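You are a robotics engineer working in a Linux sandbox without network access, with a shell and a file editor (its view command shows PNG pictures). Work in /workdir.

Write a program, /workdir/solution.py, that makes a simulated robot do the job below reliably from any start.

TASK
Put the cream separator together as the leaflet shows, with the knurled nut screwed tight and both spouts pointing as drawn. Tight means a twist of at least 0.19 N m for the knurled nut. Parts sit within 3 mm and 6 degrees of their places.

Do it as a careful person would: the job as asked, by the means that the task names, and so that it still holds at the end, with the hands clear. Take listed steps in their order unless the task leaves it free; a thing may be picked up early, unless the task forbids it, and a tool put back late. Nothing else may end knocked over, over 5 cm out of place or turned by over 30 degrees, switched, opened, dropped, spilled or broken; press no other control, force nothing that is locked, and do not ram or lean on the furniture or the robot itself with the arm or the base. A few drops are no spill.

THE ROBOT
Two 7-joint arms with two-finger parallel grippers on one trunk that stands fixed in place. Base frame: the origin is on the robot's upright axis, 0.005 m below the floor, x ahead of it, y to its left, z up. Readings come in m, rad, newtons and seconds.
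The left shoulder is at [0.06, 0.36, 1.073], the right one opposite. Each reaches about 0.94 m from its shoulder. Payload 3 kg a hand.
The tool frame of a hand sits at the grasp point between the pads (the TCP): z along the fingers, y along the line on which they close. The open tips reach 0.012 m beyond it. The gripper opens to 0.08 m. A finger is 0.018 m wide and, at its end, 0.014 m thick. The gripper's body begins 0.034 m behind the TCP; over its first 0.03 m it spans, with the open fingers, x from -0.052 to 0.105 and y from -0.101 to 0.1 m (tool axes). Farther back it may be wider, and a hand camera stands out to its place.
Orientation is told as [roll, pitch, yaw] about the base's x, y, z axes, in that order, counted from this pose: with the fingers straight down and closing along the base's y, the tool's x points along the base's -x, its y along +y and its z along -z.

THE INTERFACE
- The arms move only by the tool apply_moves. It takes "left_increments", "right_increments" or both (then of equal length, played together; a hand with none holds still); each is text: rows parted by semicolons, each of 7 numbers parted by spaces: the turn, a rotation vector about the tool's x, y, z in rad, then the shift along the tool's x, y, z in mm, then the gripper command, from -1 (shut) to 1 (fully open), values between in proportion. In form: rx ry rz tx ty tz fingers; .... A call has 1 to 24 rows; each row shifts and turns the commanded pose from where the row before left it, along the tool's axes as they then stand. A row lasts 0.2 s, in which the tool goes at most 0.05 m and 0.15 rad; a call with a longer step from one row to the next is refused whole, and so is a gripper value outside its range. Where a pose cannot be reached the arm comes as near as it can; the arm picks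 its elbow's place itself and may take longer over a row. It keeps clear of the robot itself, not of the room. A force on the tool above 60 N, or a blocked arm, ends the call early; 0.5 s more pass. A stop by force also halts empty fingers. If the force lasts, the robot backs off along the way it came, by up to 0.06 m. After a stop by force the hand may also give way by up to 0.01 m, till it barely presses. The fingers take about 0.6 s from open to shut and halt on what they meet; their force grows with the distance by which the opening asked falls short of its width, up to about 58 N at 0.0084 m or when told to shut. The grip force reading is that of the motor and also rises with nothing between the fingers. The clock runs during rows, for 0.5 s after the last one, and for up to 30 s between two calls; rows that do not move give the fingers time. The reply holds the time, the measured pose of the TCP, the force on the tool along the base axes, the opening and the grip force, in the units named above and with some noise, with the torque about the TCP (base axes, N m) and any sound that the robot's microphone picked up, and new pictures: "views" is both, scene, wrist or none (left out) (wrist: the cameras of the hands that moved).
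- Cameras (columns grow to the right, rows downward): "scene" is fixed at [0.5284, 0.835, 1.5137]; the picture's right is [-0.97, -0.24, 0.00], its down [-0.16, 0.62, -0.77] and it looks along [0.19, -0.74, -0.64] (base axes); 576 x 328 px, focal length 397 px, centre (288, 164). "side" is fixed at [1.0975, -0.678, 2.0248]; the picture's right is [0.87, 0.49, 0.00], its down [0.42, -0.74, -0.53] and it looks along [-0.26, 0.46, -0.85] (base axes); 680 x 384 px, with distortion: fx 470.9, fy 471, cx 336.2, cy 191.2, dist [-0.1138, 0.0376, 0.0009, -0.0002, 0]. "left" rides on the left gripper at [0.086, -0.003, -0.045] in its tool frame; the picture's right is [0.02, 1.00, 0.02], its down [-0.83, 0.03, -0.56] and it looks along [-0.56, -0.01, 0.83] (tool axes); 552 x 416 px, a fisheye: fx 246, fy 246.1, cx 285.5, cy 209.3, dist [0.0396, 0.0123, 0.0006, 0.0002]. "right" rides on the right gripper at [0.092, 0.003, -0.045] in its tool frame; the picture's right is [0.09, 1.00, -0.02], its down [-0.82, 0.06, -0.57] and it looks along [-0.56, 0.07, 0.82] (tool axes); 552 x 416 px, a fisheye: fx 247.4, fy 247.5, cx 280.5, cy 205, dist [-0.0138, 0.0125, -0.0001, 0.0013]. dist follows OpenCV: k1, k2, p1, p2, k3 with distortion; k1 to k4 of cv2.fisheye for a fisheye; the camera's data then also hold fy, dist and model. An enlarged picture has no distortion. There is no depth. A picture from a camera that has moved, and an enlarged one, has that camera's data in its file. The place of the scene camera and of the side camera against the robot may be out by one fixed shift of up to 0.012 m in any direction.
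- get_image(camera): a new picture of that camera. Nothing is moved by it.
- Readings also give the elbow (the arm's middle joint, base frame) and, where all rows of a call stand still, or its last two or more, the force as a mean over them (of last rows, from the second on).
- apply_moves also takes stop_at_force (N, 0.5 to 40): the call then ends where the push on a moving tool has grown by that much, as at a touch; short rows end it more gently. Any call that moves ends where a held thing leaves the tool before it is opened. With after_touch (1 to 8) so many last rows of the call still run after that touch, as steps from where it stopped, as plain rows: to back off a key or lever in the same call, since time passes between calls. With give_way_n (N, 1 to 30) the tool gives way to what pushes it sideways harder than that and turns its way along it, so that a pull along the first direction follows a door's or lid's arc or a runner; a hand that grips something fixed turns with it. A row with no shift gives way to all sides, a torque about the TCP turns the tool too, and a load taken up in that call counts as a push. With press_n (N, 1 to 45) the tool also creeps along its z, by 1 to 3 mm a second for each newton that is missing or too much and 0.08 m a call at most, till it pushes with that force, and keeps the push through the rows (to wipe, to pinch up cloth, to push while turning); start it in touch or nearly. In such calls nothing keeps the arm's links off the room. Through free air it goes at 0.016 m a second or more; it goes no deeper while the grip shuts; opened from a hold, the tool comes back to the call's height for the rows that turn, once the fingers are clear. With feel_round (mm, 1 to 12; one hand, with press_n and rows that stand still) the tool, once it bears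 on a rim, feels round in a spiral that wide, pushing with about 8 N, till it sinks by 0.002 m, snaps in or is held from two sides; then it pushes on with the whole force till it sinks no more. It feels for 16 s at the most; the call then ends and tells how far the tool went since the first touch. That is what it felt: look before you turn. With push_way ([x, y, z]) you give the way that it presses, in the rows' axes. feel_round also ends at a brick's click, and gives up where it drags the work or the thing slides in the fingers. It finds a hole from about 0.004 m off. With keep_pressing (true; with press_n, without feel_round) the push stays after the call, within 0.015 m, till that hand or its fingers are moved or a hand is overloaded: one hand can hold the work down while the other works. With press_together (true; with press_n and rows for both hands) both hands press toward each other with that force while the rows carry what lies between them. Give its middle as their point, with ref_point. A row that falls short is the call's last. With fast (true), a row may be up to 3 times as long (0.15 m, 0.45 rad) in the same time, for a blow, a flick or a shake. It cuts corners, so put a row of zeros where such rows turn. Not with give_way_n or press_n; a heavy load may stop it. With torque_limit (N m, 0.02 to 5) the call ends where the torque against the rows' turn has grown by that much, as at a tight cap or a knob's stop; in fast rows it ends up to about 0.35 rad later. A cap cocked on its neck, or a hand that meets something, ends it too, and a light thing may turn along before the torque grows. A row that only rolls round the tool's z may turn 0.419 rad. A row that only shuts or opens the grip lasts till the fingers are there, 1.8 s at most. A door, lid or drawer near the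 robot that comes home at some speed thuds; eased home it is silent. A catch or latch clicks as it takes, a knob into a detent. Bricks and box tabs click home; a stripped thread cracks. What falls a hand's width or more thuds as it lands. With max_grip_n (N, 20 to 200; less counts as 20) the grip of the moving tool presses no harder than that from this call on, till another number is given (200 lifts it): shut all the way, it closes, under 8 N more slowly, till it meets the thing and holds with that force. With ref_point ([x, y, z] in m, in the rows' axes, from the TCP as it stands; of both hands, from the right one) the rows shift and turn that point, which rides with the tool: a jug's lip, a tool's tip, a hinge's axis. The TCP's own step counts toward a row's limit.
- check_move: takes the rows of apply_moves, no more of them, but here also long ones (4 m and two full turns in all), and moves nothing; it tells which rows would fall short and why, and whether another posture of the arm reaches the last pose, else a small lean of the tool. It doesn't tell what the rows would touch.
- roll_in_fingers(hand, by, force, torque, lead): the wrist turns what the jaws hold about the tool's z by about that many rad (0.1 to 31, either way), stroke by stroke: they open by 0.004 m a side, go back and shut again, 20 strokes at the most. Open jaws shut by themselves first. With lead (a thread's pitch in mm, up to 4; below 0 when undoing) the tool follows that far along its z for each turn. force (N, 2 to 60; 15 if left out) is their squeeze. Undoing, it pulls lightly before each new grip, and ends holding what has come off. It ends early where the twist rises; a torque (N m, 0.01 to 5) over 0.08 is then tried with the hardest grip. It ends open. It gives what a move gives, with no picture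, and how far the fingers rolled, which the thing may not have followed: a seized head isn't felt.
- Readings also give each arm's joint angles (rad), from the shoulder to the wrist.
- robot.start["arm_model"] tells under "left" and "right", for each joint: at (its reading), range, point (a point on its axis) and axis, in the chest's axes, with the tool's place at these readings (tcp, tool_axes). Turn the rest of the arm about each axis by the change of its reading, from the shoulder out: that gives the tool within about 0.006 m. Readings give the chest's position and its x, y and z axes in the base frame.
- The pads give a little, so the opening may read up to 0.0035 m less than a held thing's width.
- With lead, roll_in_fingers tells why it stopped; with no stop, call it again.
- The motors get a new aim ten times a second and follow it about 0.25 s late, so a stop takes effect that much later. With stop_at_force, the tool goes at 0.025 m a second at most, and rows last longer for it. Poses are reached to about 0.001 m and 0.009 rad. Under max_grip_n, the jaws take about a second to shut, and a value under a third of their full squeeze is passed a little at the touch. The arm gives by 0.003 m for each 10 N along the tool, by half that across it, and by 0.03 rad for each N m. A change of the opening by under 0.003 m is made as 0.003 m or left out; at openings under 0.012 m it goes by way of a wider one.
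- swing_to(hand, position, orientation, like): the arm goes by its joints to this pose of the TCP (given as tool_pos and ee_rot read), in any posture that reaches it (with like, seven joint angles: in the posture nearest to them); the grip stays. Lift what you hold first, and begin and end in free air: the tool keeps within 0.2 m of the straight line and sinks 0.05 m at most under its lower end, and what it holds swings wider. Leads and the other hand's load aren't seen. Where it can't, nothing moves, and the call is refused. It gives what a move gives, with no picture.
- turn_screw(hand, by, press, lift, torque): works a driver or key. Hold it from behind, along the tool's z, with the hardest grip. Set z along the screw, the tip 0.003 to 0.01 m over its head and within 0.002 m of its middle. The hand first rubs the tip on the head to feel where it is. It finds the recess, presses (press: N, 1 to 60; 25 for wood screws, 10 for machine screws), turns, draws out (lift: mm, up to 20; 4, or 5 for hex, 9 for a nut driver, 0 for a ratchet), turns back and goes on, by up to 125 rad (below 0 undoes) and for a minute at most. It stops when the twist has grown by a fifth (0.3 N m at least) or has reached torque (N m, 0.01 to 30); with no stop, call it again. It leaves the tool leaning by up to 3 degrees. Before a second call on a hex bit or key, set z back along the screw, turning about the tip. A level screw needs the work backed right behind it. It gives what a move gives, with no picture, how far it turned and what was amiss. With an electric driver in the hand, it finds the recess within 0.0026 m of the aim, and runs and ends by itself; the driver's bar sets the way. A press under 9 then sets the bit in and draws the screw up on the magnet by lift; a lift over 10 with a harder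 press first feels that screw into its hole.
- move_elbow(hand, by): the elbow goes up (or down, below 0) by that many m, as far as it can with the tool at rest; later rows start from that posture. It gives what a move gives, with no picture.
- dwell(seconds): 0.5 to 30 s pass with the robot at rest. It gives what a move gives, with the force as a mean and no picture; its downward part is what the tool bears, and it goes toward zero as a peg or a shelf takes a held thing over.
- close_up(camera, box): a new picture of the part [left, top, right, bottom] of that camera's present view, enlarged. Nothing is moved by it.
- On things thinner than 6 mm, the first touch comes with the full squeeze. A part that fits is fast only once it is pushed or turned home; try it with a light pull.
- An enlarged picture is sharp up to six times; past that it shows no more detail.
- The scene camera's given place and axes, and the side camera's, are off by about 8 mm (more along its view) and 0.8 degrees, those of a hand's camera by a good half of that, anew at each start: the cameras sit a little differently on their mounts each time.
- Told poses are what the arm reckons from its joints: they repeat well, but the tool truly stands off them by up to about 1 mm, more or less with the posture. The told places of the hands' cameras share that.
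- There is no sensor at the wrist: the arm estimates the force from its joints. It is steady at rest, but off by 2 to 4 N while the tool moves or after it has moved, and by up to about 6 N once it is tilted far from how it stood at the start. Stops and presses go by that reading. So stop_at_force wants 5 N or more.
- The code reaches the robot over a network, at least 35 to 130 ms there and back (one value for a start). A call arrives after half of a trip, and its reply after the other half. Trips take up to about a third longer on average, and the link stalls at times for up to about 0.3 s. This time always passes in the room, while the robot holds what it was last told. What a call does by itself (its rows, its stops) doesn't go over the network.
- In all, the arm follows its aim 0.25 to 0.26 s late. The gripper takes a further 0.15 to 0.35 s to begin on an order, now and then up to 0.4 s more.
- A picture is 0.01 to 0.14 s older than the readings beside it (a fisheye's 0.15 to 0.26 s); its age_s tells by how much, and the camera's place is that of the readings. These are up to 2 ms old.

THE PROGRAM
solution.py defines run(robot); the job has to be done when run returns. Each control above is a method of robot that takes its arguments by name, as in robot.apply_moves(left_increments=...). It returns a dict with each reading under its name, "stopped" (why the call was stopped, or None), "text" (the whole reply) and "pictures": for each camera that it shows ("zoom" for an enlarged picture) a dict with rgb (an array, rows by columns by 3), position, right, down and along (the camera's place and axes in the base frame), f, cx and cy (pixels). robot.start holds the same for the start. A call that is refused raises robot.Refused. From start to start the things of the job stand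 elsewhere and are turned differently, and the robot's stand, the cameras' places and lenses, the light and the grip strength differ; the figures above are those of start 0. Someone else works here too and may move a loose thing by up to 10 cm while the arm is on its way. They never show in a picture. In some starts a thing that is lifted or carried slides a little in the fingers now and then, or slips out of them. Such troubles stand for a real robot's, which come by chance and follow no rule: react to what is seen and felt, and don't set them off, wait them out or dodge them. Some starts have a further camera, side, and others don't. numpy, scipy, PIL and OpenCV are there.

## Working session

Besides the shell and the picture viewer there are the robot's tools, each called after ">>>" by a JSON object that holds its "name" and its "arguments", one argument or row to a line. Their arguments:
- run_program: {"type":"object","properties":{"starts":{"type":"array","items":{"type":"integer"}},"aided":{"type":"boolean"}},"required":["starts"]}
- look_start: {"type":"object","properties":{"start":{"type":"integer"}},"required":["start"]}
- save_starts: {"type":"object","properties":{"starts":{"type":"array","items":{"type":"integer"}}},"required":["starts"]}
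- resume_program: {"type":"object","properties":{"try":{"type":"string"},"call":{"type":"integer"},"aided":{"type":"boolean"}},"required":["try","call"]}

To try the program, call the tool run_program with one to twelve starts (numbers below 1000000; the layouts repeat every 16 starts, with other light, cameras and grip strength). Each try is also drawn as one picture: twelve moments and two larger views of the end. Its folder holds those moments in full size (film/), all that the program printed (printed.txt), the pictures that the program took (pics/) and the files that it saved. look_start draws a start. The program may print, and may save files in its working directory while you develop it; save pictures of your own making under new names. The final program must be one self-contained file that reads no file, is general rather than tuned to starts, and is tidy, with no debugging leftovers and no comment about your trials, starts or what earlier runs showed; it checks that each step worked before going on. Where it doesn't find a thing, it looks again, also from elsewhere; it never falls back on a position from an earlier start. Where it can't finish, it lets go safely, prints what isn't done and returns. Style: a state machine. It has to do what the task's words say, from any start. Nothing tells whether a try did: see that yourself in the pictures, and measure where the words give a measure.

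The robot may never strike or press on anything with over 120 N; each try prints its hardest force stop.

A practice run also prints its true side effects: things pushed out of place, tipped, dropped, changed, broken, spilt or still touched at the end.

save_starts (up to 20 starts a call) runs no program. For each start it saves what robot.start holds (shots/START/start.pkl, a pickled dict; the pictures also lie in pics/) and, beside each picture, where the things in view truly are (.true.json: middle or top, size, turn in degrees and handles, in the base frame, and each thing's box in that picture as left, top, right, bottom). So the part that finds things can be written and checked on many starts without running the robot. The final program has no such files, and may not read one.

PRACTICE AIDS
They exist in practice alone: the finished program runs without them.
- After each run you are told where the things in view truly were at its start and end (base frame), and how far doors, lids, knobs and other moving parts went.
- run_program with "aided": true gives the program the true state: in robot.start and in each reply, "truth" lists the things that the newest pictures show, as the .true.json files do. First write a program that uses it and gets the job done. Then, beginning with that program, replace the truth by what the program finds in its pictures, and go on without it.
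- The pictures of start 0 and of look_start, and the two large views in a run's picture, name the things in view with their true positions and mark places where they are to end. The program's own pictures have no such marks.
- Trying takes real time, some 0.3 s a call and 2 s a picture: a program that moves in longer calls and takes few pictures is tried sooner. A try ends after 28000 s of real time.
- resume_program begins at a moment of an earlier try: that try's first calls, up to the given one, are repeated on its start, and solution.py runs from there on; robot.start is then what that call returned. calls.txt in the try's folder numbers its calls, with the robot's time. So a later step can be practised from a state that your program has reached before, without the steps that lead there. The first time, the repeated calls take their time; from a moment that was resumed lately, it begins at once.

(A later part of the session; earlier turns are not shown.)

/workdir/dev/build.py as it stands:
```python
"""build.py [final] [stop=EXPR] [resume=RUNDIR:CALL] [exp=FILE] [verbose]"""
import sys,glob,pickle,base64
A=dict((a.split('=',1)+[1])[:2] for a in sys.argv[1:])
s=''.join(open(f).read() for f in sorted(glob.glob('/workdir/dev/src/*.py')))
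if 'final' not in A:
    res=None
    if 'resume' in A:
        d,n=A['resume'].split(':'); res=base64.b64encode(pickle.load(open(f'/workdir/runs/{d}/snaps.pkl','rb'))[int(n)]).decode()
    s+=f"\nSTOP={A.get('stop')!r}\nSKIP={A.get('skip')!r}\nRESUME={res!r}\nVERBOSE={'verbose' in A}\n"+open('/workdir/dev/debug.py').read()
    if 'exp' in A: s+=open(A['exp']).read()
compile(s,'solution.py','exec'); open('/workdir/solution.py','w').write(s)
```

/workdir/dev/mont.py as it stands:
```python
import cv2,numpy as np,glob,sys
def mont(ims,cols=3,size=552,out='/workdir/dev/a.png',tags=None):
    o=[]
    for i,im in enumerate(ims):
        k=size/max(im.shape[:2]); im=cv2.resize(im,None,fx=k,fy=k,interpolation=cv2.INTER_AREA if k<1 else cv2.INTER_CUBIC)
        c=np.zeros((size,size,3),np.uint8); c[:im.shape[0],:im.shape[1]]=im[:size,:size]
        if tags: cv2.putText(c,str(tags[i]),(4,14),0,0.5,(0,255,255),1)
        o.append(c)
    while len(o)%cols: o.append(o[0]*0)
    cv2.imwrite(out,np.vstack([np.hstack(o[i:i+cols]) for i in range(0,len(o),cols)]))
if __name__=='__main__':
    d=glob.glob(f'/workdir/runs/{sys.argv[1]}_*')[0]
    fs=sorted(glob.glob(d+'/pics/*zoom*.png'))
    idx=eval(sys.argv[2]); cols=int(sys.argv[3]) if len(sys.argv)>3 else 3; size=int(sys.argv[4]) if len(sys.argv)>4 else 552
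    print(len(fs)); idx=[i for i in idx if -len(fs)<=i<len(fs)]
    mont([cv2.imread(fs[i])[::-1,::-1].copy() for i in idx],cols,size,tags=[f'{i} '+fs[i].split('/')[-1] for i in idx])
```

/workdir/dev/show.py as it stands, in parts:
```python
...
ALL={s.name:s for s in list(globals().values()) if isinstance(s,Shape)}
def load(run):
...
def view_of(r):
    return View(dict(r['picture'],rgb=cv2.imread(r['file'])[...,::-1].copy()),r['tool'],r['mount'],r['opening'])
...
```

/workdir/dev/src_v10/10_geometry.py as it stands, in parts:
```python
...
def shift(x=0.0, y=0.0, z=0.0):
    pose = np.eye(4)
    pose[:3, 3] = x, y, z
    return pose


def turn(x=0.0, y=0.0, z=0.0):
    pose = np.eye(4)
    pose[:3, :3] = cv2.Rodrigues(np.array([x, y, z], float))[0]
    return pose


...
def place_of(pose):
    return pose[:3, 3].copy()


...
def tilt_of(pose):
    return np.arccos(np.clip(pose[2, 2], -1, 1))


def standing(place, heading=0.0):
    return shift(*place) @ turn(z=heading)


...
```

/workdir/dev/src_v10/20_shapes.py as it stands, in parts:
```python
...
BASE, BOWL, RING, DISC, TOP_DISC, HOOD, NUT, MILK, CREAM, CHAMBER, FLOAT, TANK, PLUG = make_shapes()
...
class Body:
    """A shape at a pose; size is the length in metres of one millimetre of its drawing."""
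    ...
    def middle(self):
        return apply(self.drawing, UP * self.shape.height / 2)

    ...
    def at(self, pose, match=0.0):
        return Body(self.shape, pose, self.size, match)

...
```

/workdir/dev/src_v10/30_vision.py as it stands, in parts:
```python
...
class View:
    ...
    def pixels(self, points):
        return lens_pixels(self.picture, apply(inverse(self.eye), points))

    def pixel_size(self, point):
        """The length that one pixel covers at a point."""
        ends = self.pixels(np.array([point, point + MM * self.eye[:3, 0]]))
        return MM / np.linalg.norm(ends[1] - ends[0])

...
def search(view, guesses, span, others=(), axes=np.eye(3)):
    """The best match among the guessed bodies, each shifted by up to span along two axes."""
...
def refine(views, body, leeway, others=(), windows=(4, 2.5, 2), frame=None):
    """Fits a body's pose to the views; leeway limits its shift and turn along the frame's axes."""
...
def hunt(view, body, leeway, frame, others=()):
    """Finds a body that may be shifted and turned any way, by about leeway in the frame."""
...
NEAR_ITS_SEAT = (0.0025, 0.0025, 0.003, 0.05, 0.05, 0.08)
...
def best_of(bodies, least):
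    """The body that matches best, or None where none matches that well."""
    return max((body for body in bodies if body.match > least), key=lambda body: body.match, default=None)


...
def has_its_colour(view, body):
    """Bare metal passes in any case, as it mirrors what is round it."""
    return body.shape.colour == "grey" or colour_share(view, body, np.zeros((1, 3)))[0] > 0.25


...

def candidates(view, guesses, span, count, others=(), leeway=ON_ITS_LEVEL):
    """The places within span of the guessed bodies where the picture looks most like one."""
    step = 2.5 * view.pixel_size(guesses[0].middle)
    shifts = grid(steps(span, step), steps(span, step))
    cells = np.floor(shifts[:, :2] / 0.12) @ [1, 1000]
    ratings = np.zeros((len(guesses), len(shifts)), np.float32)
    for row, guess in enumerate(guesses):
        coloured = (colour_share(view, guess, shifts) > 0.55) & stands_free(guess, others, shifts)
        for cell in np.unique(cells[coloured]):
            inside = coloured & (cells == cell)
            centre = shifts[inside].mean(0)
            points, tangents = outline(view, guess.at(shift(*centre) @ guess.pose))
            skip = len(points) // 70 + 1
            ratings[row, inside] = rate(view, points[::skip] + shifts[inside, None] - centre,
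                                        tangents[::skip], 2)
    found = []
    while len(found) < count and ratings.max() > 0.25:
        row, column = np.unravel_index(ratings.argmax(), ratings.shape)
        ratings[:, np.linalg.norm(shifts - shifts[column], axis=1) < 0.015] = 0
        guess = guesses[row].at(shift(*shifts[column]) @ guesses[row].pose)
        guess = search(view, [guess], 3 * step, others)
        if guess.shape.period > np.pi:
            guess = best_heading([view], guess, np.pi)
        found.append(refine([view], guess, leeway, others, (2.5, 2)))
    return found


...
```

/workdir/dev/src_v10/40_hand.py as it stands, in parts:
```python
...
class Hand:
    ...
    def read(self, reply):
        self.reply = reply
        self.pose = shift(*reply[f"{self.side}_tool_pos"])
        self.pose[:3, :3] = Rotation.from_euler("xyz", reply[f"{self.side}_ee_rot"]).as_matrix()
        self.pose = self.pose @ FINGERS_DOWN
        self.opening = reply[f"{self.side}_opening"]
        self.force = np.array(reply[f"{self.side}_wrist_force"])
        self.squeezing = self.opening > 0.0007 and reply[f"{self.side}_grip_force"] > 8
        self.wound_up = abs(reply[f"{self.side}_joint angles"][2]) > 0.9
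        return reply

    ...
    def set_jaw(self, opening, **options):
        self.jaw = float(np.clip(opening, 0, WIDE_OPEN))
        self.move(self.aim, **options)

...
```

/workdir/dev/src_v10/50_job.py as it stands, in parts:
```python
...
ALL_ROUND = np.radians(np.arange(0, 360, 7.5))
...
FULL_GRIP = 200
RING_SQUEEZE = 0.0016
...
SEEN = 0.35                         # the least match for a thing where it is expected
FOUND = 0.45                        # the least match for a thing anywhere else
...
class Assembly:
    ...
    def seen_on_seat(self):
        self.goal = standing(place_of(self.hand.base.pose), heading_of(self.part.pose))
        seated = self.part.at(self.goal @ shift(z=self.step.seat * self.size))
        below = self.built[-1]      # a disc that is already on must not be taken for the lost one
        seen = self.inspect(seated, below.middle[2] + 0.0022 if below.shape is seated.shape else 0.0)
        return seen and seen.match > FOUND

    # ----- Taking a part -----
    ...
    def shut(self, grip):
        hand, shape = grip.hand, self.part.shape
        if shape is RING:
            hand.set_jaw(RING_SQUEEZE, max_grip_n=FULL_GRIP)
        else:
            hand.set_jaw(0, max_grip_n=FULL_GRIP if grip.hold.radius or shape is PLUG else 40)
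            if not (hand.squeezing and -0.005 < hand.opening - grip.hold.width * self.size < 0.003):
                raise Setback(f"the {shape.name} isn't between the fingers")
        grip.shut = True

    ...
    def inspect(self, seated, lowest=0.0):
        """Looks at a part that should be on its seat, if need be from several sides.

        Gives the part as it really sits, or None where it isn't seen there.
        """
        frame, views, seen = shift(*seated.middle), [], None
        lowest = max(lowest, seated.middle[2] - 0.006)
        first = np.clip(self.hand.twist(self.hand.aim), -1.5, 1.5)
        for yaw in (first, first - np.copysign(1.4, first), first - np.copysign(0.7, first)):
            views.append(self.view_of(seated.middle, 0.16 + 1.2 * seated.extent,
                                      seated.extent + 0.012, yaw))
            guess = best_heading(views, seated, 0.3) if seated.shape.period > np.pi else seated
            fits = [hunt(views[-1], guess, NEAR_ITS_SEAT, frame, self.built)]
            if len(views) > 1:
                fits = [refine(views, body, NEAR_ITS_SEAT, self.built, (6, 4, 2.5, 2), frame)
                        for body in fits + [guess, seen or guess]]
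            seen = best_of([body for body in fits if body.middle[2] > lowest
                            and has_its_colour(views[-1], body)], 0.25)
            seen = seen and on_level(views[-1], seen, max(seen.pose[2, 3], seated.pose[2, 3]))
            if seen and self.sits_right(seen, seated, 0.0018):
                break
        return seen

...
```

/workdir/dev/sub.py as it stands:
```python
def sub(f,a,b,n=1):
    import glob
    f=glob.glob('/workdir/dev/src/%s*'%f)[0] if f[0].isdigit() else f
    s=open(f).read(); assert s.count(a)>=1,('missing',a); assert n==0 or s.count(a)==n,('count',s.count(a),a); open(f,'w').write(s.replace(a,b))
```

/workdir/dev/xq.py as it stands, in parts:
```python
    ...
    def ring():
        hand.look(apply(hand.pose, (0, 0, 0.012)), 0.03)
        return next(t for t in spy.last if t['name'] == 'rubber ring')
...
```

```bash
cd /workdir/dev && awk '/^@155 /,/^@200 /' ../runs/072_start82/log.txt | grep -v "^      #" | cut -c1-150 | head -50; python3 show.py 072_start82 "[157,159,161]" 3 420 2>&1 | tail -2; cat show.py | head -40
```

```text
@155 t305 r404/323MB check rubber ring right
    fit#161 1 rubber ring [712.   99.2 825.8] h7.5 t8.7 m0.30 TRUE-seen [  3.9 -15.5  15.2] yaw None tilt None z 0.851
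    fit#163 1 rubber ring [712.4 100.1 827.2] h16.7 t7.4 m0.45 TRUE-seen [  3.4 -16.1  13.8] yaw None tilt None z 0.851
    fit#163 2 rubber ring [712.5 100.2 826.8] h16.7 t6.9 m0.35 TRUE-seen [  3.3 -16.3  14.2] yaw None tilt None z 0.851
    fit#163 2 rubber ring [712.6  99.4 832.2] h9.6 t1.9 m0.19 TRUE-seen [  3.4 -15.4   8.8] yaw None tilt None z 0.851
    fit#163 2 rubber ring [712.6  99.4 832.2] h9.6 t1.9 m0.19 TRUE-seen [  3.4 -15.4   8.8] yaw None tilt None z 0.851
    fit#165 1 rubber ring [716.1  95.3 833.5] h16.6 t6.6 m0.36 TRUE-seen [  0.  -11.4   7.6] yaw None tilt None z 0.851
    fit#165 3 rubber ring [716.1  95.7 832.9] h16.8 t6.3 m0.22 TRUE-seen [  0.  -11.8   8.2] yaw None tilt None z 0.851
    fit#165 3 rubber ring [712.5  99.5 832.2] h11.2 t2.2 m0.21 TRUE-seen [  3.5 -15.4   8.8] yaw None tilt None z 0.851
    fit#165 3 rubber ring [712.5  99.5 832.2] h11.2 t2.2 m0.21 TRUE-seen [  3.5 -15.4   8.8] yaw None tilt None z 0.851
PRINT check: the rubber ring isn't seen on its seat
@165 t330 r430/323MB recover rubber ring right
@167 t336 r434/323MB look_for rubber ring right
    fit#169 1 rubber ring [715.6  84.2 841.6] h7.5 t13.4 m0.62 TRUE-seen [ 0.5  0.2 -0.5] yaw None tilt None z 0.851
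    fit#171 1 rubber ring [719.   88.9 828.5] h12.4 t12.0 m0.44 TRUE-seen [-2.6 -4.8 12.7] yaw None tilt None z 0.851
    fit#173 1 rubber ring [711.8  99.4 831. ] h4.9 t2.8 m0.36 TRUE-seen [  4.2 -15.4  10.1] yaw None tilt None z 0.851
    locate#190 109 first 0.00 rubber ring [ 710.  -122.1  765.2] h106.5 t74.6 m0.35 TRUE-seen [  4.2 205.6  77.3] yaw None tilt None z 0.851
PRINT look_for: the rubber ring wasn't found
     rubber ring [712.7  99.6 832.6] h9.4 t0.0 m0.75 TRUE-seen [  3.3 -15.6   8.5] yaw None tilt None z 0.851
@220 t462 r564/323MB recover rubber ring right
@222 t464 r565/323MB look_for rubber ring right
    fit#225 1 rubber ring [712.1  99.4 830.9] h6.4 t2.7 m0.39 TRUE-seen [  3.8 -15.4  10.2] yaw None tilt None z 0.851
    fit#227 1 rubber ring [714.   92.6 829.2] h-1.9 t2.0 m0.37 TRUE-seen [ 2.  -8.6 11.9] yaw None tilt None z 0.851
    fit#229 1 rubber ring [718.9  87.4 832.7] h28.1 t23.9 m0.57 TRUE-seen [-2.3 -2.9  8.5] yaw None tilt None z 0.851
PRINT look_for: the rubber ring wasn't found
     rubber ring [712.7  99.6 832.6] h9.4 t0.0 m0.75 TRUE-seen [  3.3 -15.6   8.5] yaw None tilt None z 0.851
@274 t591 r684/323MB recover rubber ring right
@276 t594 r686/323MB survey rubber ring right
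    locate#297 1 first 0.67 float [662.2 212.7 745.6] h-2.6 t0.1 m0.76 TRUE-seen [ 0.8 -0.7  0.3] yaw -92.0 tilt 0 z [0.746, 0.778]
    locate#302 1 first 0.64 tap plug [ 746.1 -259.5  757.2] h51.9 t0.1 m0.64 TRUE-seen [-0.2  0.5 -0.1] yaw 52.0 tilt 0 z [0.757, 0.845]
    locate#309 1 first 0.62 milk tank [572.5 398.7 746.2] h-0.9 t0.4 m0.68 TRUE-seen [0.2 0.3 0. ] yaw -77.0 tilt 0 z [0.746, 0.83]
     knurled nut [ 719.  -214.2  757.1] h0.0 t0.0 m0.85 TRUE-seen [ 0.   0.2 -0.6] yaw -35.0 tilt 0 z [0.757, 0.77]
     cone disc [ 652.5 -229.   766.8] h0.0 t0.0 m0.84 TRUE-seen [-0.5 -0.  -0.3] yaw 9.0 tilt 0 z [0.766, 0.784]
     cone disc [ 676.9 -305.7  766.8] h0.0 t0.0 m0.83 TRUE-seen [ 0.1  0.7 -0.3] yaw 77.0 tilt 0 z [0.766, 0.784]
     cone disc [603.6 -75.7 766.8] h0.0 t0.0 m0.80 TRUE-seen [-0.6 -0.3 -0.3] yaw -106.0 tilt 0 z [0.766, 0.784]
     cone disc [ 628.1 -152.4  766.8] h0.0 t0.0 m0.80 TRUE-seen [-0.1  0.4 -0.3] yaw -73.0 tilt 0 z [0.766, 0.784]
     milk spout [721.2 551.  746.4] h-84.0 t0.0 m0.78 TRUE-seen [ 1.  -1.  -0.3] yaw -84.0 tilt 0 z [0.746, 0.802]
     top disc [676.3 -50.6 766.8] h0.0 t0.0 m0.78 TRUE-seen [ 0.7 -1.4 -0.3] yaw 56.0 tilt 0 z [0.766, 0.798]
     bowl hood [574.5 142.2 746.4] h0.0 t0.0 m0.76 TRUE-seen [ 0.5 -1.2 -0.2] yaw -101.0 tilt 0 z [0.746, 0.8]
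     cream spout [ 920.5 -261.   746.4] h131.9 t0.0 m0.74 TRUE-seen [-0.3  0.  -0.7] yaw 132.0 tilt 0 z [0.746, 0.785]
     float chamber [798.4 225.9 746.4] h0.0 t0.0 m0.73 TRUE-seen [ 0.6 -0.9 -0.1] yaw -120.0 tilt 0 z [0.746, 0.795]
     float [662.2 212.7 745.7] h-2.6 t0.0 m0.76 TRUE-seen [ 0.8 -0.7  0.3] yaw -92.0 tilt 0 z [0.746, 0.778]
     tap plug [ 746.2 -259.5  757.2] h51.9 t0.0 m0.64 TRUE-seen [-0.2  0.5 -0.1] yaw 52.0 tilt 0 z [0.757, 0.845]
     milk tank [572.7 398.7 746.4] h-0.9 t0.0 m0.68 TRUE-seen [ 0.3  0.3 -0.2] yaw -77.0 tilt 0 z [0.746, 0.83]
@309 t684 r781/323MB choose rubber ring left
@309 t684 r781/323MB look_for rubber ring left
    fit#311 1 rubber ring [718.1  81.9 834.3] h11.5 t14.4 m0.49 TRUE-seen [-2.   2.6  6.8] yaw None tilt None z 0.851
    fit#313 1 rubber ring [712.9 100.2 828.5] h8.6 t4.9 m0.29 TRUE-seen [  2.9 -16.1  12.5] yaw None tilt None z 0.851
    fit#315 1 rubber ring [711.8  99.2 833.3] h7.8 t9.1 m0.34 TRUE-seen [  4.3 -15.5   7.8] yaw None tilt None z 0.851
    locate#330 109 first 0.00 rubber ring [ 711.8 -123.7  762.4] h107.6 t74.5 m0.43 TRUE-seen [  2.4 207.2  80.1] yaw None tilt None z 0.851
"""show.py RUN "call numbers" cols size [raw] : pictures of those looks with the last fit drawn"""
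import sys,glob,pickle,cv2,numpy as np,json,os
from mont import mont
G={}
exec(''.join(open(f).read() for f in sorted(glob.glob('/workdir/dev/src/*.py'))).replace('@dataclass','@dataclass'),sys.modules['__main__'].__dict__ if __name__=='__main__' else globals())
ALL={s.name:s for s in list(globals().values()) if isinstance(s,Shape)}
def load(run):
    d=sorted(glob.glob(f'/workdir/runs/{run.rstrip("/")}*'))[0]; V=pickle.load(open(d+'/views.pkl','rb'))
    fs=sorted(glob.glob(d+'/pics/*.json'),key=lambda f:int(os.path.basename(f).split('_')[0])); J=[json.load(open(f)) for f in fs]; k=0
    for r in V:
        p=r['picture']
        for i in range(k,len(fs)):
            j=J[i]
            if np.allclose(j['position'],p['position'],atol=2e-5) and abs(j['f']-p['f'])<0.01 and abs(j['cx']-p['cx'])<0.01: r['file']=fs[i][:-4]+'png'; k=i+1; break
    return V
def view_of(r):
    return View(dict(r['picture'],rgb=cv2.imread(r['file'])[...,::-1].copy()),r['tool'],r['mount'],r['opening'])
def draw(v,bodies,others=()):
    im=v.picture['rgb'][...,::-1].copy()
    for b in bodies:
        for p in v.pixels(outline(v,b,others)[0]): cv2.circle(im,tuple(int(x*16) for x in p),16,(0,255,0),-1,cv2.LINE_AA,4)
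    return im[::-1,::-1].copy()
if __name__=='__main__':
    V=load(sys.argv[1]); ns=eval(sys.argv[2]); ims=[];tags=[]
    for r in V:
        if r['n'] in ns and 'file' in r:
            v=view_of(r); bs=[];ot=[]
            if r['fits'] and 'raw' not in sys.argv:
                f=r['fits'][-1]; bs=[Body(ALL[f[0]],f[1],f[2])]; ot=[Body(ALL[n],p,f[2]) for n,p in f[4]]
            ims.append(draw(v,bs,ot)); tags.append('%d %s'%(r['n'],r['state']))
    mont(ims,int(sys.argv[3]),int(sys.argv[4]),tags=tags)
```

View /workdir/dev/a.png

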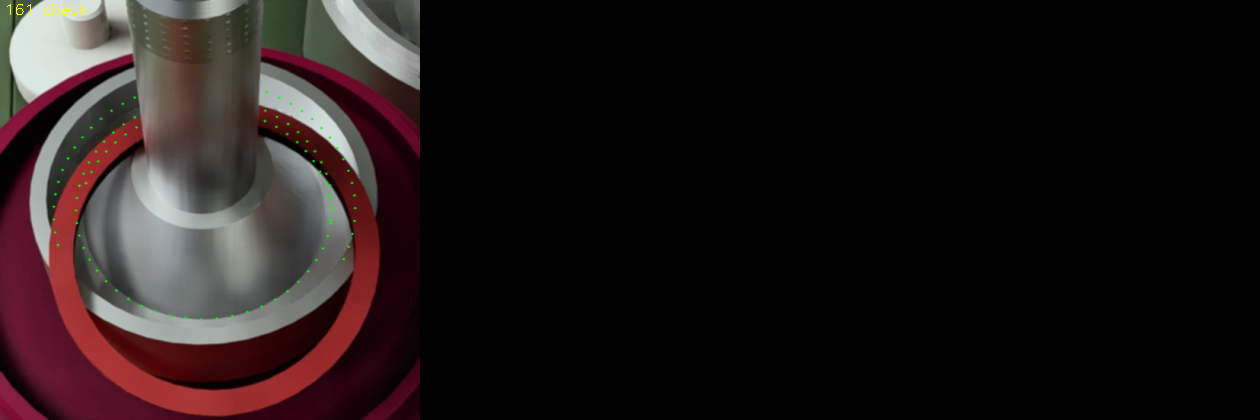

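```bash
cd /workdir/dev && cat > t31.py <<'E'
import sys,time
from show import *
np.set_printoptions(suppress=True,precision=1)
def perched(ring):
    return [ring.at(ring.pose @ turn(z=way) @ shift(off, 0, 0.004 + 0.6 * off) @ turn(y=-0.2))
            for way in ALL_ROUND[::3] for off in (0.004, 0.009, 0.015)]
for run in sys.argv[1:]:
    V=[r for r in load(run) if 'file' in r and r['state'] in('check','look_for') and r['part'] and r['part'][0]=='rubber ring' and r['fits']][:9]
    for r in V:
        T=[t for t in r['truth'] if t['name']=='rubber ring']
        built=[Body(ALL[n],p,r['size']) for n,p in r['built']]
        if not T or len(built)!=2: continue
        c=np.array(T[0]['centre'])
        seated=Body(RING,standing(place_of(built[1].pose))@shift(z=8.4*r['size']),r['size'])
        if np.linalg.norm(c-seated.middle)>0.05: continue
        v=view_of(r); frame=shift(*seated.middle); t0=time.time()
        a=hunt(v,seated,NEAR_ITS_SEAT,frame,built); t1=time.time()
        g=search(v,[seated]+perched(seated),0.003,built)
        b=hunt(v,g,NEAR_ITS_SEAT,frame,built)
        print(run,r['n'],(c-seated.middle)*1e3,'| old %.2f'%a.match,(c-a.middle)*1e3,'| new %.2f'%b.match,(c-b.middle)*1e3,'t%.0f'%np.degrees(tilt_of(b.pose)),'%.1f %.1f'%(t1-t0,time.time()-t1))
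E
python3 t31.py 072_start82 052_start30 056_start50 059_start65 072_start76 072_start78 072_start79 072_start80 072_start81 072_start83
```

```text
072_start82 161 [  3.1 -15.5   8.5] | old 0.56 [  2.4 -12.4  21.4] | new 0.64 [ 0.2  0.8 -1.1] t13 0.5 1.2
072_start82 163 [  3.1 -15.5   8.5] | old 0.35 [  3.8 -14.9  10.1] | new 0.30 [ 1.7 -6.1 -2.6] t8 0.5 1.1
072_start82 165 [  3.1 -15.5   8.5] | old 0.36 [  0.1 -11.1   7.2] | new 0.63 [ 0.2  0.4 -0.2] t14 0.6 1.1
072_start82 169 [  3.1 -15.5   8.5] | old 0.61 [ 0.4  0.2 -0.4] | new 0.56 [-0.5 -1.6  4.1] t17 0.7 0.8
072_start82 171 [  3.1 -15.5   8.5] | old 0.35 [  1.5 -15.3  12.7] | new 0.27 [ 8.3 -8.1 -1.8] t14 0.4 1.0
072_start82 173 [  3.1 -15.5   8.5] | old 0.36 [  4.  -15.5  10.4] | new 0.30 [ 1.8 -6.9 -1.9] t9 0.5 1.0
072_start82 177 [  3.1 -15.5   8.5] | old 0.54 [  4.2 -16.2   7.4] | new 0.54 [ 13.6 -21.4  -8.9] t18 0.5 0.8
072_start82 188 [  3.1 -15.5   8.5] | old 0.00 [  3.1 -15.5   8.5] | new 0.00 [  6.7 -11.9   8.5] t0 0.1 0.1
072_start82 190 [  3.1 -15.5   8.5] | old 0.00 [  3.1 -15.5   8.5] | new 0.00 [  6.5 -12.1   8.5] t0 0.1 0.1
052_start30 131 [ 1.8 -0.4 -0.6] | old 0.82 [-1.  -2.1  3.3] | new 0.58 [-1.3 -2.7  3.6] t3 0.2 0.8
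052_start30 133 [ 1.8 -0.4 -0.6] | old 0.56 [ 1.1 -0.6 -2.2] | new 0.55 [ 1.7 -0.8 -3.1] t4 0.6 1.0
052_start30 135 [ 1.8 -0.4 -0.6] | old 0.67 [ 0.1 -0.1  0.3] | new 0.61 [-0.8 -0.1  3.6] t6 0.5 0.8
052_start30 145 [ 1.8 -0.4 -0.6] | old 0.76 [-1.4 -1.1  2.6] | new 0.73 [-1.2 -1.   2.3] t4 0.2 0.5
052_start30 147 [ 1.8 -0.4 -0.6] | old 0.58 [ 2.1 -1.2 -4. ] | new 0.58 [ 2.1 -1.2 -4. ] t4 0.6 0.9
052_start30 149 [ 1.8 -0.4 -0.6] | old 0.66 [ 0.5  0.  -0.5] | new 0.70 [ 1.5  0.3 -1.7] t5 0.5 0.8
052_start30 158 [ 1.8 -0.4 -0.6] | old 0.71 [-0.7 -0.8  2.2] | new 0.72 [-0.9 -0.9  2.4] t3 0.2 0.5
052_start30 160 [ 1.8 -0.4 -0.6] | old 0.54 [ 2.2 -1.6 -4.1] | new 0.56 [ 0.3 -0.6 -0.5] t3 0.6 0.9
052_start30 162 [ 1.8 -0.4 -0.6] | old 0.65 [ 0.8 -0.1 -1. ] | new 0.65 [ 0.8 -0.1 -1.1] t3 0.6 0.8
056_start50 129 [ 1.6 -9.9  8.1] | old 0.64 [-0.  -1.5  3.2] | new 0.65 [-0.  -1.6  3.2] t3 0.6 0.9
056_start50 131 [ 1.6 -9.9  8.1] | old 0.63 [-0.3  0.9 -1.7] | new 0.55 [-0.6  0.8 -0.8] t4 0.6 0.9
056_start50 133 [ 1.6 -9.9  8.1] | old 0.62 [-1.  -1.7  2.9] | new 0.62 [-1.  -1.7  2.9] t4 0.6 0.9
056_start50 140 [ 2.6 -5.9  7.1] | old 0.65 [-0.5  0.8  1.6] | new 0.68 [-0.6  0.8  1.8] t12 0.6 0.9
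056_start50 142 [ 2.6 -5.9  7.1] | old 0.72 [-7.  -0.  12.1] | new 0.55 [ 1.1  1.8 -3.4] t6 0.3 1.0
056_start50 144 [ 2.6 -5.9  7.1] | old 0.61 [ 2.   0.  -3.5] | new 0.62 [ 2.  -0.  -3.5] t9 0.6 1.0
056_start50 154 [ 0.6 -1.9 -0.9] | old 0.69 [-0.4  0.1 -0.3] | new 0.65 [-0.3  0.1 -0.5] t1 0.5 0.9
059_start65 126 [ 1.6 -0.1 -1. ] | old 0.71 [-0.5  1.3 -4.5] | new 0.64 [-0.6  1.3 -4.7] t4 0.4 0.9
059_start65 128 [ 1.6 -0.1 -1. ] | old 0.79 [-0.4 -0.7  1.3] | new 0.76 [-0.4 -0.8  1.4] t4 0.2 0.6
059_start65 130 [ 1.6 -0.1 -1. ] | old 0.70 [ 0.6  0.7 -2.2] | new 0.70 [ 0.5  0.7 -2.2] t3 0.4 0.9
059_start65 135 [ 1.6 -0.1 -1. ] | old 0.66 [0.3 0.2 0.4] | new 0.67 [0.2 0.2 0.5] t4 0.6 0.9
059_start65 137 [ 1.6 -0.1 -1. ] | old 0.62 [-0.5  0.2  0.4] | new 0.62 [-0.5  0.2  0.4] t3 0.6 1.0
072_start76 148 [0.1 0.3 0.9] | old 0.80 [ 0.7 -0.7  2. ] | new 0.82 [ 0.8 -0.6  1.9] t1 0.2 0.6
072_start78 123 [-1.  -1.1 -1.6] | old 0.79 [-0.1  0.8 -1.7] | new 0.79 [ 0.   0.9 -1.8] t1 0.2 0.5
072_start78 125 [-1.  -1.1 -1.6] | old 0.79 [-0.4  0.5 -0.8] | new 0.77 [-0.3  0.5 -0.9] t2 0.2 0.5
072_start79 121 [-0.2  0.  -1.7] | old 0.78 [-0.1  0.2 -0.9] | new 0.79 [ 0.2  0.5 -1.1] t1 0.2 0.5
072_start80 120 [0.  1.1 0.6] | old 0.82 [-0.3  2.1 -1.1] | new 0.80 [-0.3  2.1 -1.1] t1 0.2 0.5
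072_start80 122 [0.  1.1 0.6] | old 0.77 [-0.3  0.5  1.4] | new 0.74 [-0.4  0.4  1.6] t2 0.2 0.5
072_start81 118 [ 0.5 -0.8 -1. ] | old 0.75 [-1.2  1.6 -3.2] | new 0.71 [-1.2  1.4 -3. ] t2 0.4 0.5
072_start81 120 [ 0.5 -0.8 -1. ] | old 0.78 [-1.4 -0.5  1.3] | new 0.75 [-1.5 -0.5  1.1] t1 0.2 0.5
072_start83 134 [-0.   0.4 -0. ] | old 0.82 [ 0.3  0.4 -0.9] | new 0.82 [ 0.3  0.3 -0.8] t1 0.2 0.6
```

```bash
cd /workdir/dev && cat > t32.py <<'E'
import sys,time
from show import *
np.set_printoptions(suppress=True,precision=1)
def perched(ring):
    return [ring.at(ring.pose @ turn(z=way) @ shift(off, 0, 0.008) @ turn(y=-0.2))
            for way in ALL_ROUND[::3] for off in (0.005, 0.01, 0.015)]
for run in sys.argv[1:]:
    V=[r for r in load(run) if 'file' in r and r['state'] in('check','look_for') and r['part'] and r['part'][0]=='rubber ring' and r['fits']][:24]
    last=-9
    for r in V:
        T=[t for t in r['truth'] if t['name']=='rubber ring']
        built=[Body(ALL[n],p,r['size']) for n,p in r['built']]
        if not T or len(built)!=2: continue
        c=np.array(T[0]['centre'])
        seated=Body(RING,standing(place_of(built[1].pose))@shift(z=8.4*r['size']),r['size'])
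        if np.linalg.norm(c-seated.middle)>0.05: continue
        v=view_of(r); frame=shift(*seated.middle)
        if v.pixel_size(seated.middle)>0.0003 or np.linalg.norm(v.pixels(seated.middle[None])-np.array(v.picture['rgb'].shape[1::-1])/2)>60: continue
        if r['n']-last>2: views=[];starts=[]
        last=r['n']; views.append(v)
        starts+=[hunt(v,g,NEAR_ITS_SEAT,frame,built) for g in (seated,search(v,perched(seated),0.003,built))]
        fits=starts if len(views)==1 else [refine(views,b,NEAR_ITS_SEAT,built,(6,4,2.5,2),frame) for b in starts+[seated]]
        b=best_of([f for f in fits if f.middle[2]>seated.middle[2]-0.006 and has_its_colour(v,f)],0)
        print(run,r['n'],len(views),(c-seated.middle)*1e3,b and ('%.2f'%b.match,(c-b.middle)*1e3,'t%.0f'%np.degrees(tilt_of(b.pose))))
E
python3 t32.py 072_start82 052_start30 056_start50 059_start65 072_start76 072_start78 072_start80 072_start81
```

```text
072_start82 161 1 [  3.1 -15.5   8.5] ('0.63', array([ 0.2,  0.7, -0.9]), 't14')
072_start82 163 2 [  3.1 -15.5   8.5] ('0.49', array([ 0.2,  1.1, -1.5]), 't14')
072_start82 165 3 [  3.1 -15.5   8.5] ('0.51', array([ 0.2,  0.8, -0.9]), 't14')
072_start82 169 1 [  3.1 -15.5   8.5] ('0.62', array([ 0.4,  0.1, -0.4]), 't14')
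072_start82 171 2 [  3.1 -15.5   8.5] ('0.43', array([ 0.4,  0.1, -0.1]), 't15')
072_start82 173 3 [  3.1 -15.5   8.5] ('0.43', array([ 0.4,  0.1, -0. ]), 't15')
072_start82 225 1 [  3.1 -15.5   8.5] ('0.29', array([ 2. , -7.7, -3.1]), 't9')
072_start82 227 2 [  3.1 -15.5   8.5] ('0.50', array([ 0.2,  0.8, -2. ]), 't13')
072_start82 229 3 [  3.1 -15.5   8.5] ('0.48', array([ 0.2,  0.8, -2. ]), 't14')
072_start82 311 1 [  3.1 -15.5   8.5] None
052_start30 131 1 [ 1.8 -0.4 -0.6] ('0.82', array([-1. , -2.1,  3.3]), 't2')
052_start30 133 2 [ 1.8 -0.4 -0.6] ('0.44', array([-0.4, -1.6,  2.7]), 't3')
052_start30 135 3 [ 1.8 -0.4 -0.6] ('0.53', array([-0.4, -0.2,  1. ]), 't4')
052_start30 145 1 [ 1.8 -0.4 -0.6] ('0.76', array([-1.4, -1.1,  2.6]), 't4')
052_start30 147 2 [ 1.8 -0.4 -0.6] ('0.60', array([-0.9, -0.4,  1.7]), 't5')
052_start30 149 3 [ 1.8 -0.4 -0.6] ('0.52', array([-0. , -0.1,  0.3]), 't3')
052_start30 158 1 [ 1.8 -0.4 -0.6] ('0.71', array([-0.7, -0.8,  2.2]), 't3')
052_start30 160 2 [ 1.8 -0.4 -0.6] ('0.58', array([-0.6, -0.4,  1.6]), 't4')
052_start30 162 3 [ 1.8 -0.4 -0.6] ('0.59', array([-0.6, -0.5,  1.8]), 't4')
052_start30 173 1 [ 1.8 -0.4 -0.6] ('0.74', array([-1. , -1.6,  3.1]), 't3')
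052_start30 175 2 [ 1.8 -0.4 -0.6] ('0.46', array([-1.1, -1.7,  3.3]), 't3')
052_start30 177 3 [ 1.8 -0.4 -0.6] ('0.44', array([ 1.3,  0.2, -1.4]), 't4')
056_start50 129 1 [ 1.6 -9.9  8.1] ('0.64', array([-0. , -1.5,  3.2]), 't3')
056_start50 131 2 [ 1.6 -9.9  8.1] ('0.47', array([-0.2,  1. , -1.9]), 't4')
056_start50 133 3 [ 1.6 -9.9  8.1] ('0.40', array([-0.8, -0.9,  2. ]), 't3')
056_start50 140 1 [ 2.6 -5.9  7.1] ('0.66', array([-0.6,  0.8,  1.7]), 't11')
056_start50 142 2 [ 2.6 -5.9  7.1] ('0.45', array([-0.6,  0.8,  1.5]), 't12')
056_start50 144 3 [ 2.6 -5.9  7.1] ('0.44', array([-6.8,  0. , 11.9]), 't8')
056_start50 154 1 [ 0.6 -1.9 -0.9] ('0.69', array([-0.4,  0.1, -0.3]), 't0')
059_start65 126 1 [ 1.6 -0.1 -1. ] ('0.71', array([-0.5,  1.3, -4.5]), 't3')
059_start65 128 2 [ 1.6 -0.1 -1. ] ('0.58', array([-0.3, -0.8,  1.4]), 't5')
059_start65 130 3 [ 1.6 -0.1 -1. ] ('0.57', array([-0.4, -0.9,  1.4]), 't5')
059_start65 135 1 [ 1.6 -0.1 -1. ] ('0.66', array([0.3, 0.2, 0.4]), 't4')
059_start65 137 2 [ 1.6 -0.1 -1. ] ('0.63', array([0.1, 0.2, 0.4]), 't4')
072_start76 148 1 [0.1 0.3 0.9] ('0.80', array([ 0.7, -0.7,  2. ]), 't1')
072_start78 123 1 [-1.  -1.1 -1.6] ('0.79', array([-0.1,  0.8, -1.7]), 't1')
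072_start78 125 2 [-1.  -1.1 -1.6] ('0.73', array([-0.3,  0.4, -0.9]), 't2')
072_start80 120 1 [0.  1.1 0.6] ('0.82', array([-0.3,  2.1, -1.1]), 't1')
072_start80 122 2 [0.  1.1 0.6] ('0.65', array([-0.1,  0.5,  1.2]), 't2')
072_start81 118 1 [ 0.5 -0.8 -1. ] ('0.75', array([-1.2,  1.6, -3.2]), 't2')
072_start81 120 2 [ 0.5 -0.8 -1. ] ('0.59', array([-1.2, -0.4,  1.1]), 't3')
```

```bash
cd /workdir/dev && python3 - <<'E'
from sub import sub
sub('30','''def candidates(view,''','''def perched(ring):
    """The ways in which the ring may lie across the bowl's rim instead of in its seat."""
    return [ring.at(ring.pose @ turn(z=way) @ shift(off, 0, 0.008) @ turn(y=-0.2))
            for way in np.arange(0, 2 * np.pi, np.pi / 8) for off in (0.005, 0.01, 0.015)]


def candidates(view,''')
sub('50','''        frame, views, seen = shift(*seated.middle), [], None
''','''        frame, views, starts = shift(*seated.middle), [], []
''')
sub('50','''            fits = [hunt(views[-1], guess, NEAR_ITS_SEAT, frame, self.built)]
            if len(views) > 1:
                fits = [refine(views, body, NEAR_ITS_SEAT, self.built, (6, 4, 2.5, 2), frame)
                        for body in fits + [guess, seen or guess]]
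''','''            guesses = [guess]
            if seated.shape is RING:
                guesses.append(search(views[-1], perched(seated), 0.003, self.built))
            fits = starts = starts + [hunt(views[-1], body, NEAR_ITS_SEAT, frame, self.built) for body in guesses]
            if len(views) > 1:
                fits = [refine(views, body, NEAR_ITS_SEAT, self.built, (6, 4, 2.5, 2), frame)
                        for body in starts + [guess]]
''')
sub('50','''        return seen and seen.match > FOUND
''','''        return seen and seen.match > (SEEN if seen.shape is RING else FOUND)
''')
sub('50','''            hand.set_jaw(RING_SQUEEZE, max_grip_n=FULL_GRIP)
''','''            hand.set_jaw(RING_SQUEEZE, max_grip_n=FULL_GRIP)
            if hand.grip_force < 1:                         # only the very tips have it
                hand.set_jaw(0, max_grip_n=20)
''')
sub('40','''        self.squeezing = self.opening > 0.0007 and reply[f"{self.side}_grip_force"] > 8
''','''        self.grip_force = reply[f"{self.side}_grip_force"]
        self.squeezing = self.opening > 0.0007 and self.grip_force > 8
''')
E
python3 build.py resume=072_start82:141 'stop=done==2'
```

```text
(no output)
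```

>>> {"name": "resume_program", "arguments": {
  "try": "072_start82",
  "call": 141,
  "aided": true
}}

```text
start 82: the program ran to its end; ended at 1157 s after 361 calls; force stops 0; side effects: none; picture: runs/075_start82/film.png
truly, at the start (base frame, m): bowl bottom middle [0.832, -0.001, 0.786], turned -68.0 degrees; rubber ring middle [0.701, -0.127, 0.768]; cone disc middle [0.603, -0.076, 0.775], turned -106.0 degrees; cone disc middle [0.628, -0.152, 0.775], turned -73.0 degrees; cone disc middle [0.652, -0.229, 0.775], turned 9.0 degrees; cone disc middle [0.677, -0.305, 0.775], turned 77.0 degrees; top disc middle [0.677, -0.052, 0.782], turned 56.0 degrees; bowl hood middle [0.575, 0.141, 0.773], turned -101.0 degrees; milk spout middle [0.726, 0.514, 0.774], turned -84.0 degrees; cream spout middle [0.896, -0.234, 0.765], turned 132.0 degrees; float chamber middle [0.799, 0.225, 0.771], turned -120.0 degrees; float middle [0.663, 0.212, 0.762], turned -92.0 degrees; milk tank middle [0.573, 0.399, 0.788], turned -77.0 degrees; tap plug middle [0.746, -0.259, 0.801], turned 52.0 degrees; knurled nut middle [0.719, -0.214, 0.763], turned -35.0 degrees; drying board middle [0.677, -0.179, 0.766], turned -72.0 degrees
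truly, at the end (base frame, m): bowl bottom middle [0.713, 0.1, 0.863], turned -18.0 degrees; rubber ring middle [0.712, 0.099, 0.834]; cone disc middle [0.602, -0.076, 0.775], turned -106.0 degrees; cone disc middle [0.627, -0.153, 0.775], turned -73.0 degrees; cone disc middle [0.651, -0.23, 0.775], turned 10.0 degrees; cone disc middle [0.676, -0.306, 0.775], turned 77.0 degrees; top disc middle [0.673, -0.054, 0.782], turned 33.0 degrees; bowl hood middle [0.575, 0.141, 0.773], turned -101.0 degrees; milk spout middle [0.726, 0.514, 0.774], turned -84.0 degrees; cream spout middle [0.896, -0.234, 0.765], turned 132.0 degrees; float chamber middle [0.799, 0.225, 0.771], turned -120.0 degrees; float middle [0.663, 0.212, 0.762], turned -92.0 degrees; milk tank middle [0.573, 0.399, 0.788], turned -77.0 degrees; tap plug middle [0.746, -0.259, 0.801], turned 52.0 degrees; knurled nut middle [0.718, -0.214, 0.763], turned -34.0 degrees; drying board middle [0.675, -0.179, 0.766], turned -72.0 degrees
check: the rubber ring isn't seen on its seat
draw_near: the rubber ring can't be reached
draw_near: the rubber ring can't be reached
draw_near: the rubber ring can't be reached
draw_near: the rubber ring can't be reached
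draw_near: the rubber ring can't be reached
done 2, real 1016 s
```

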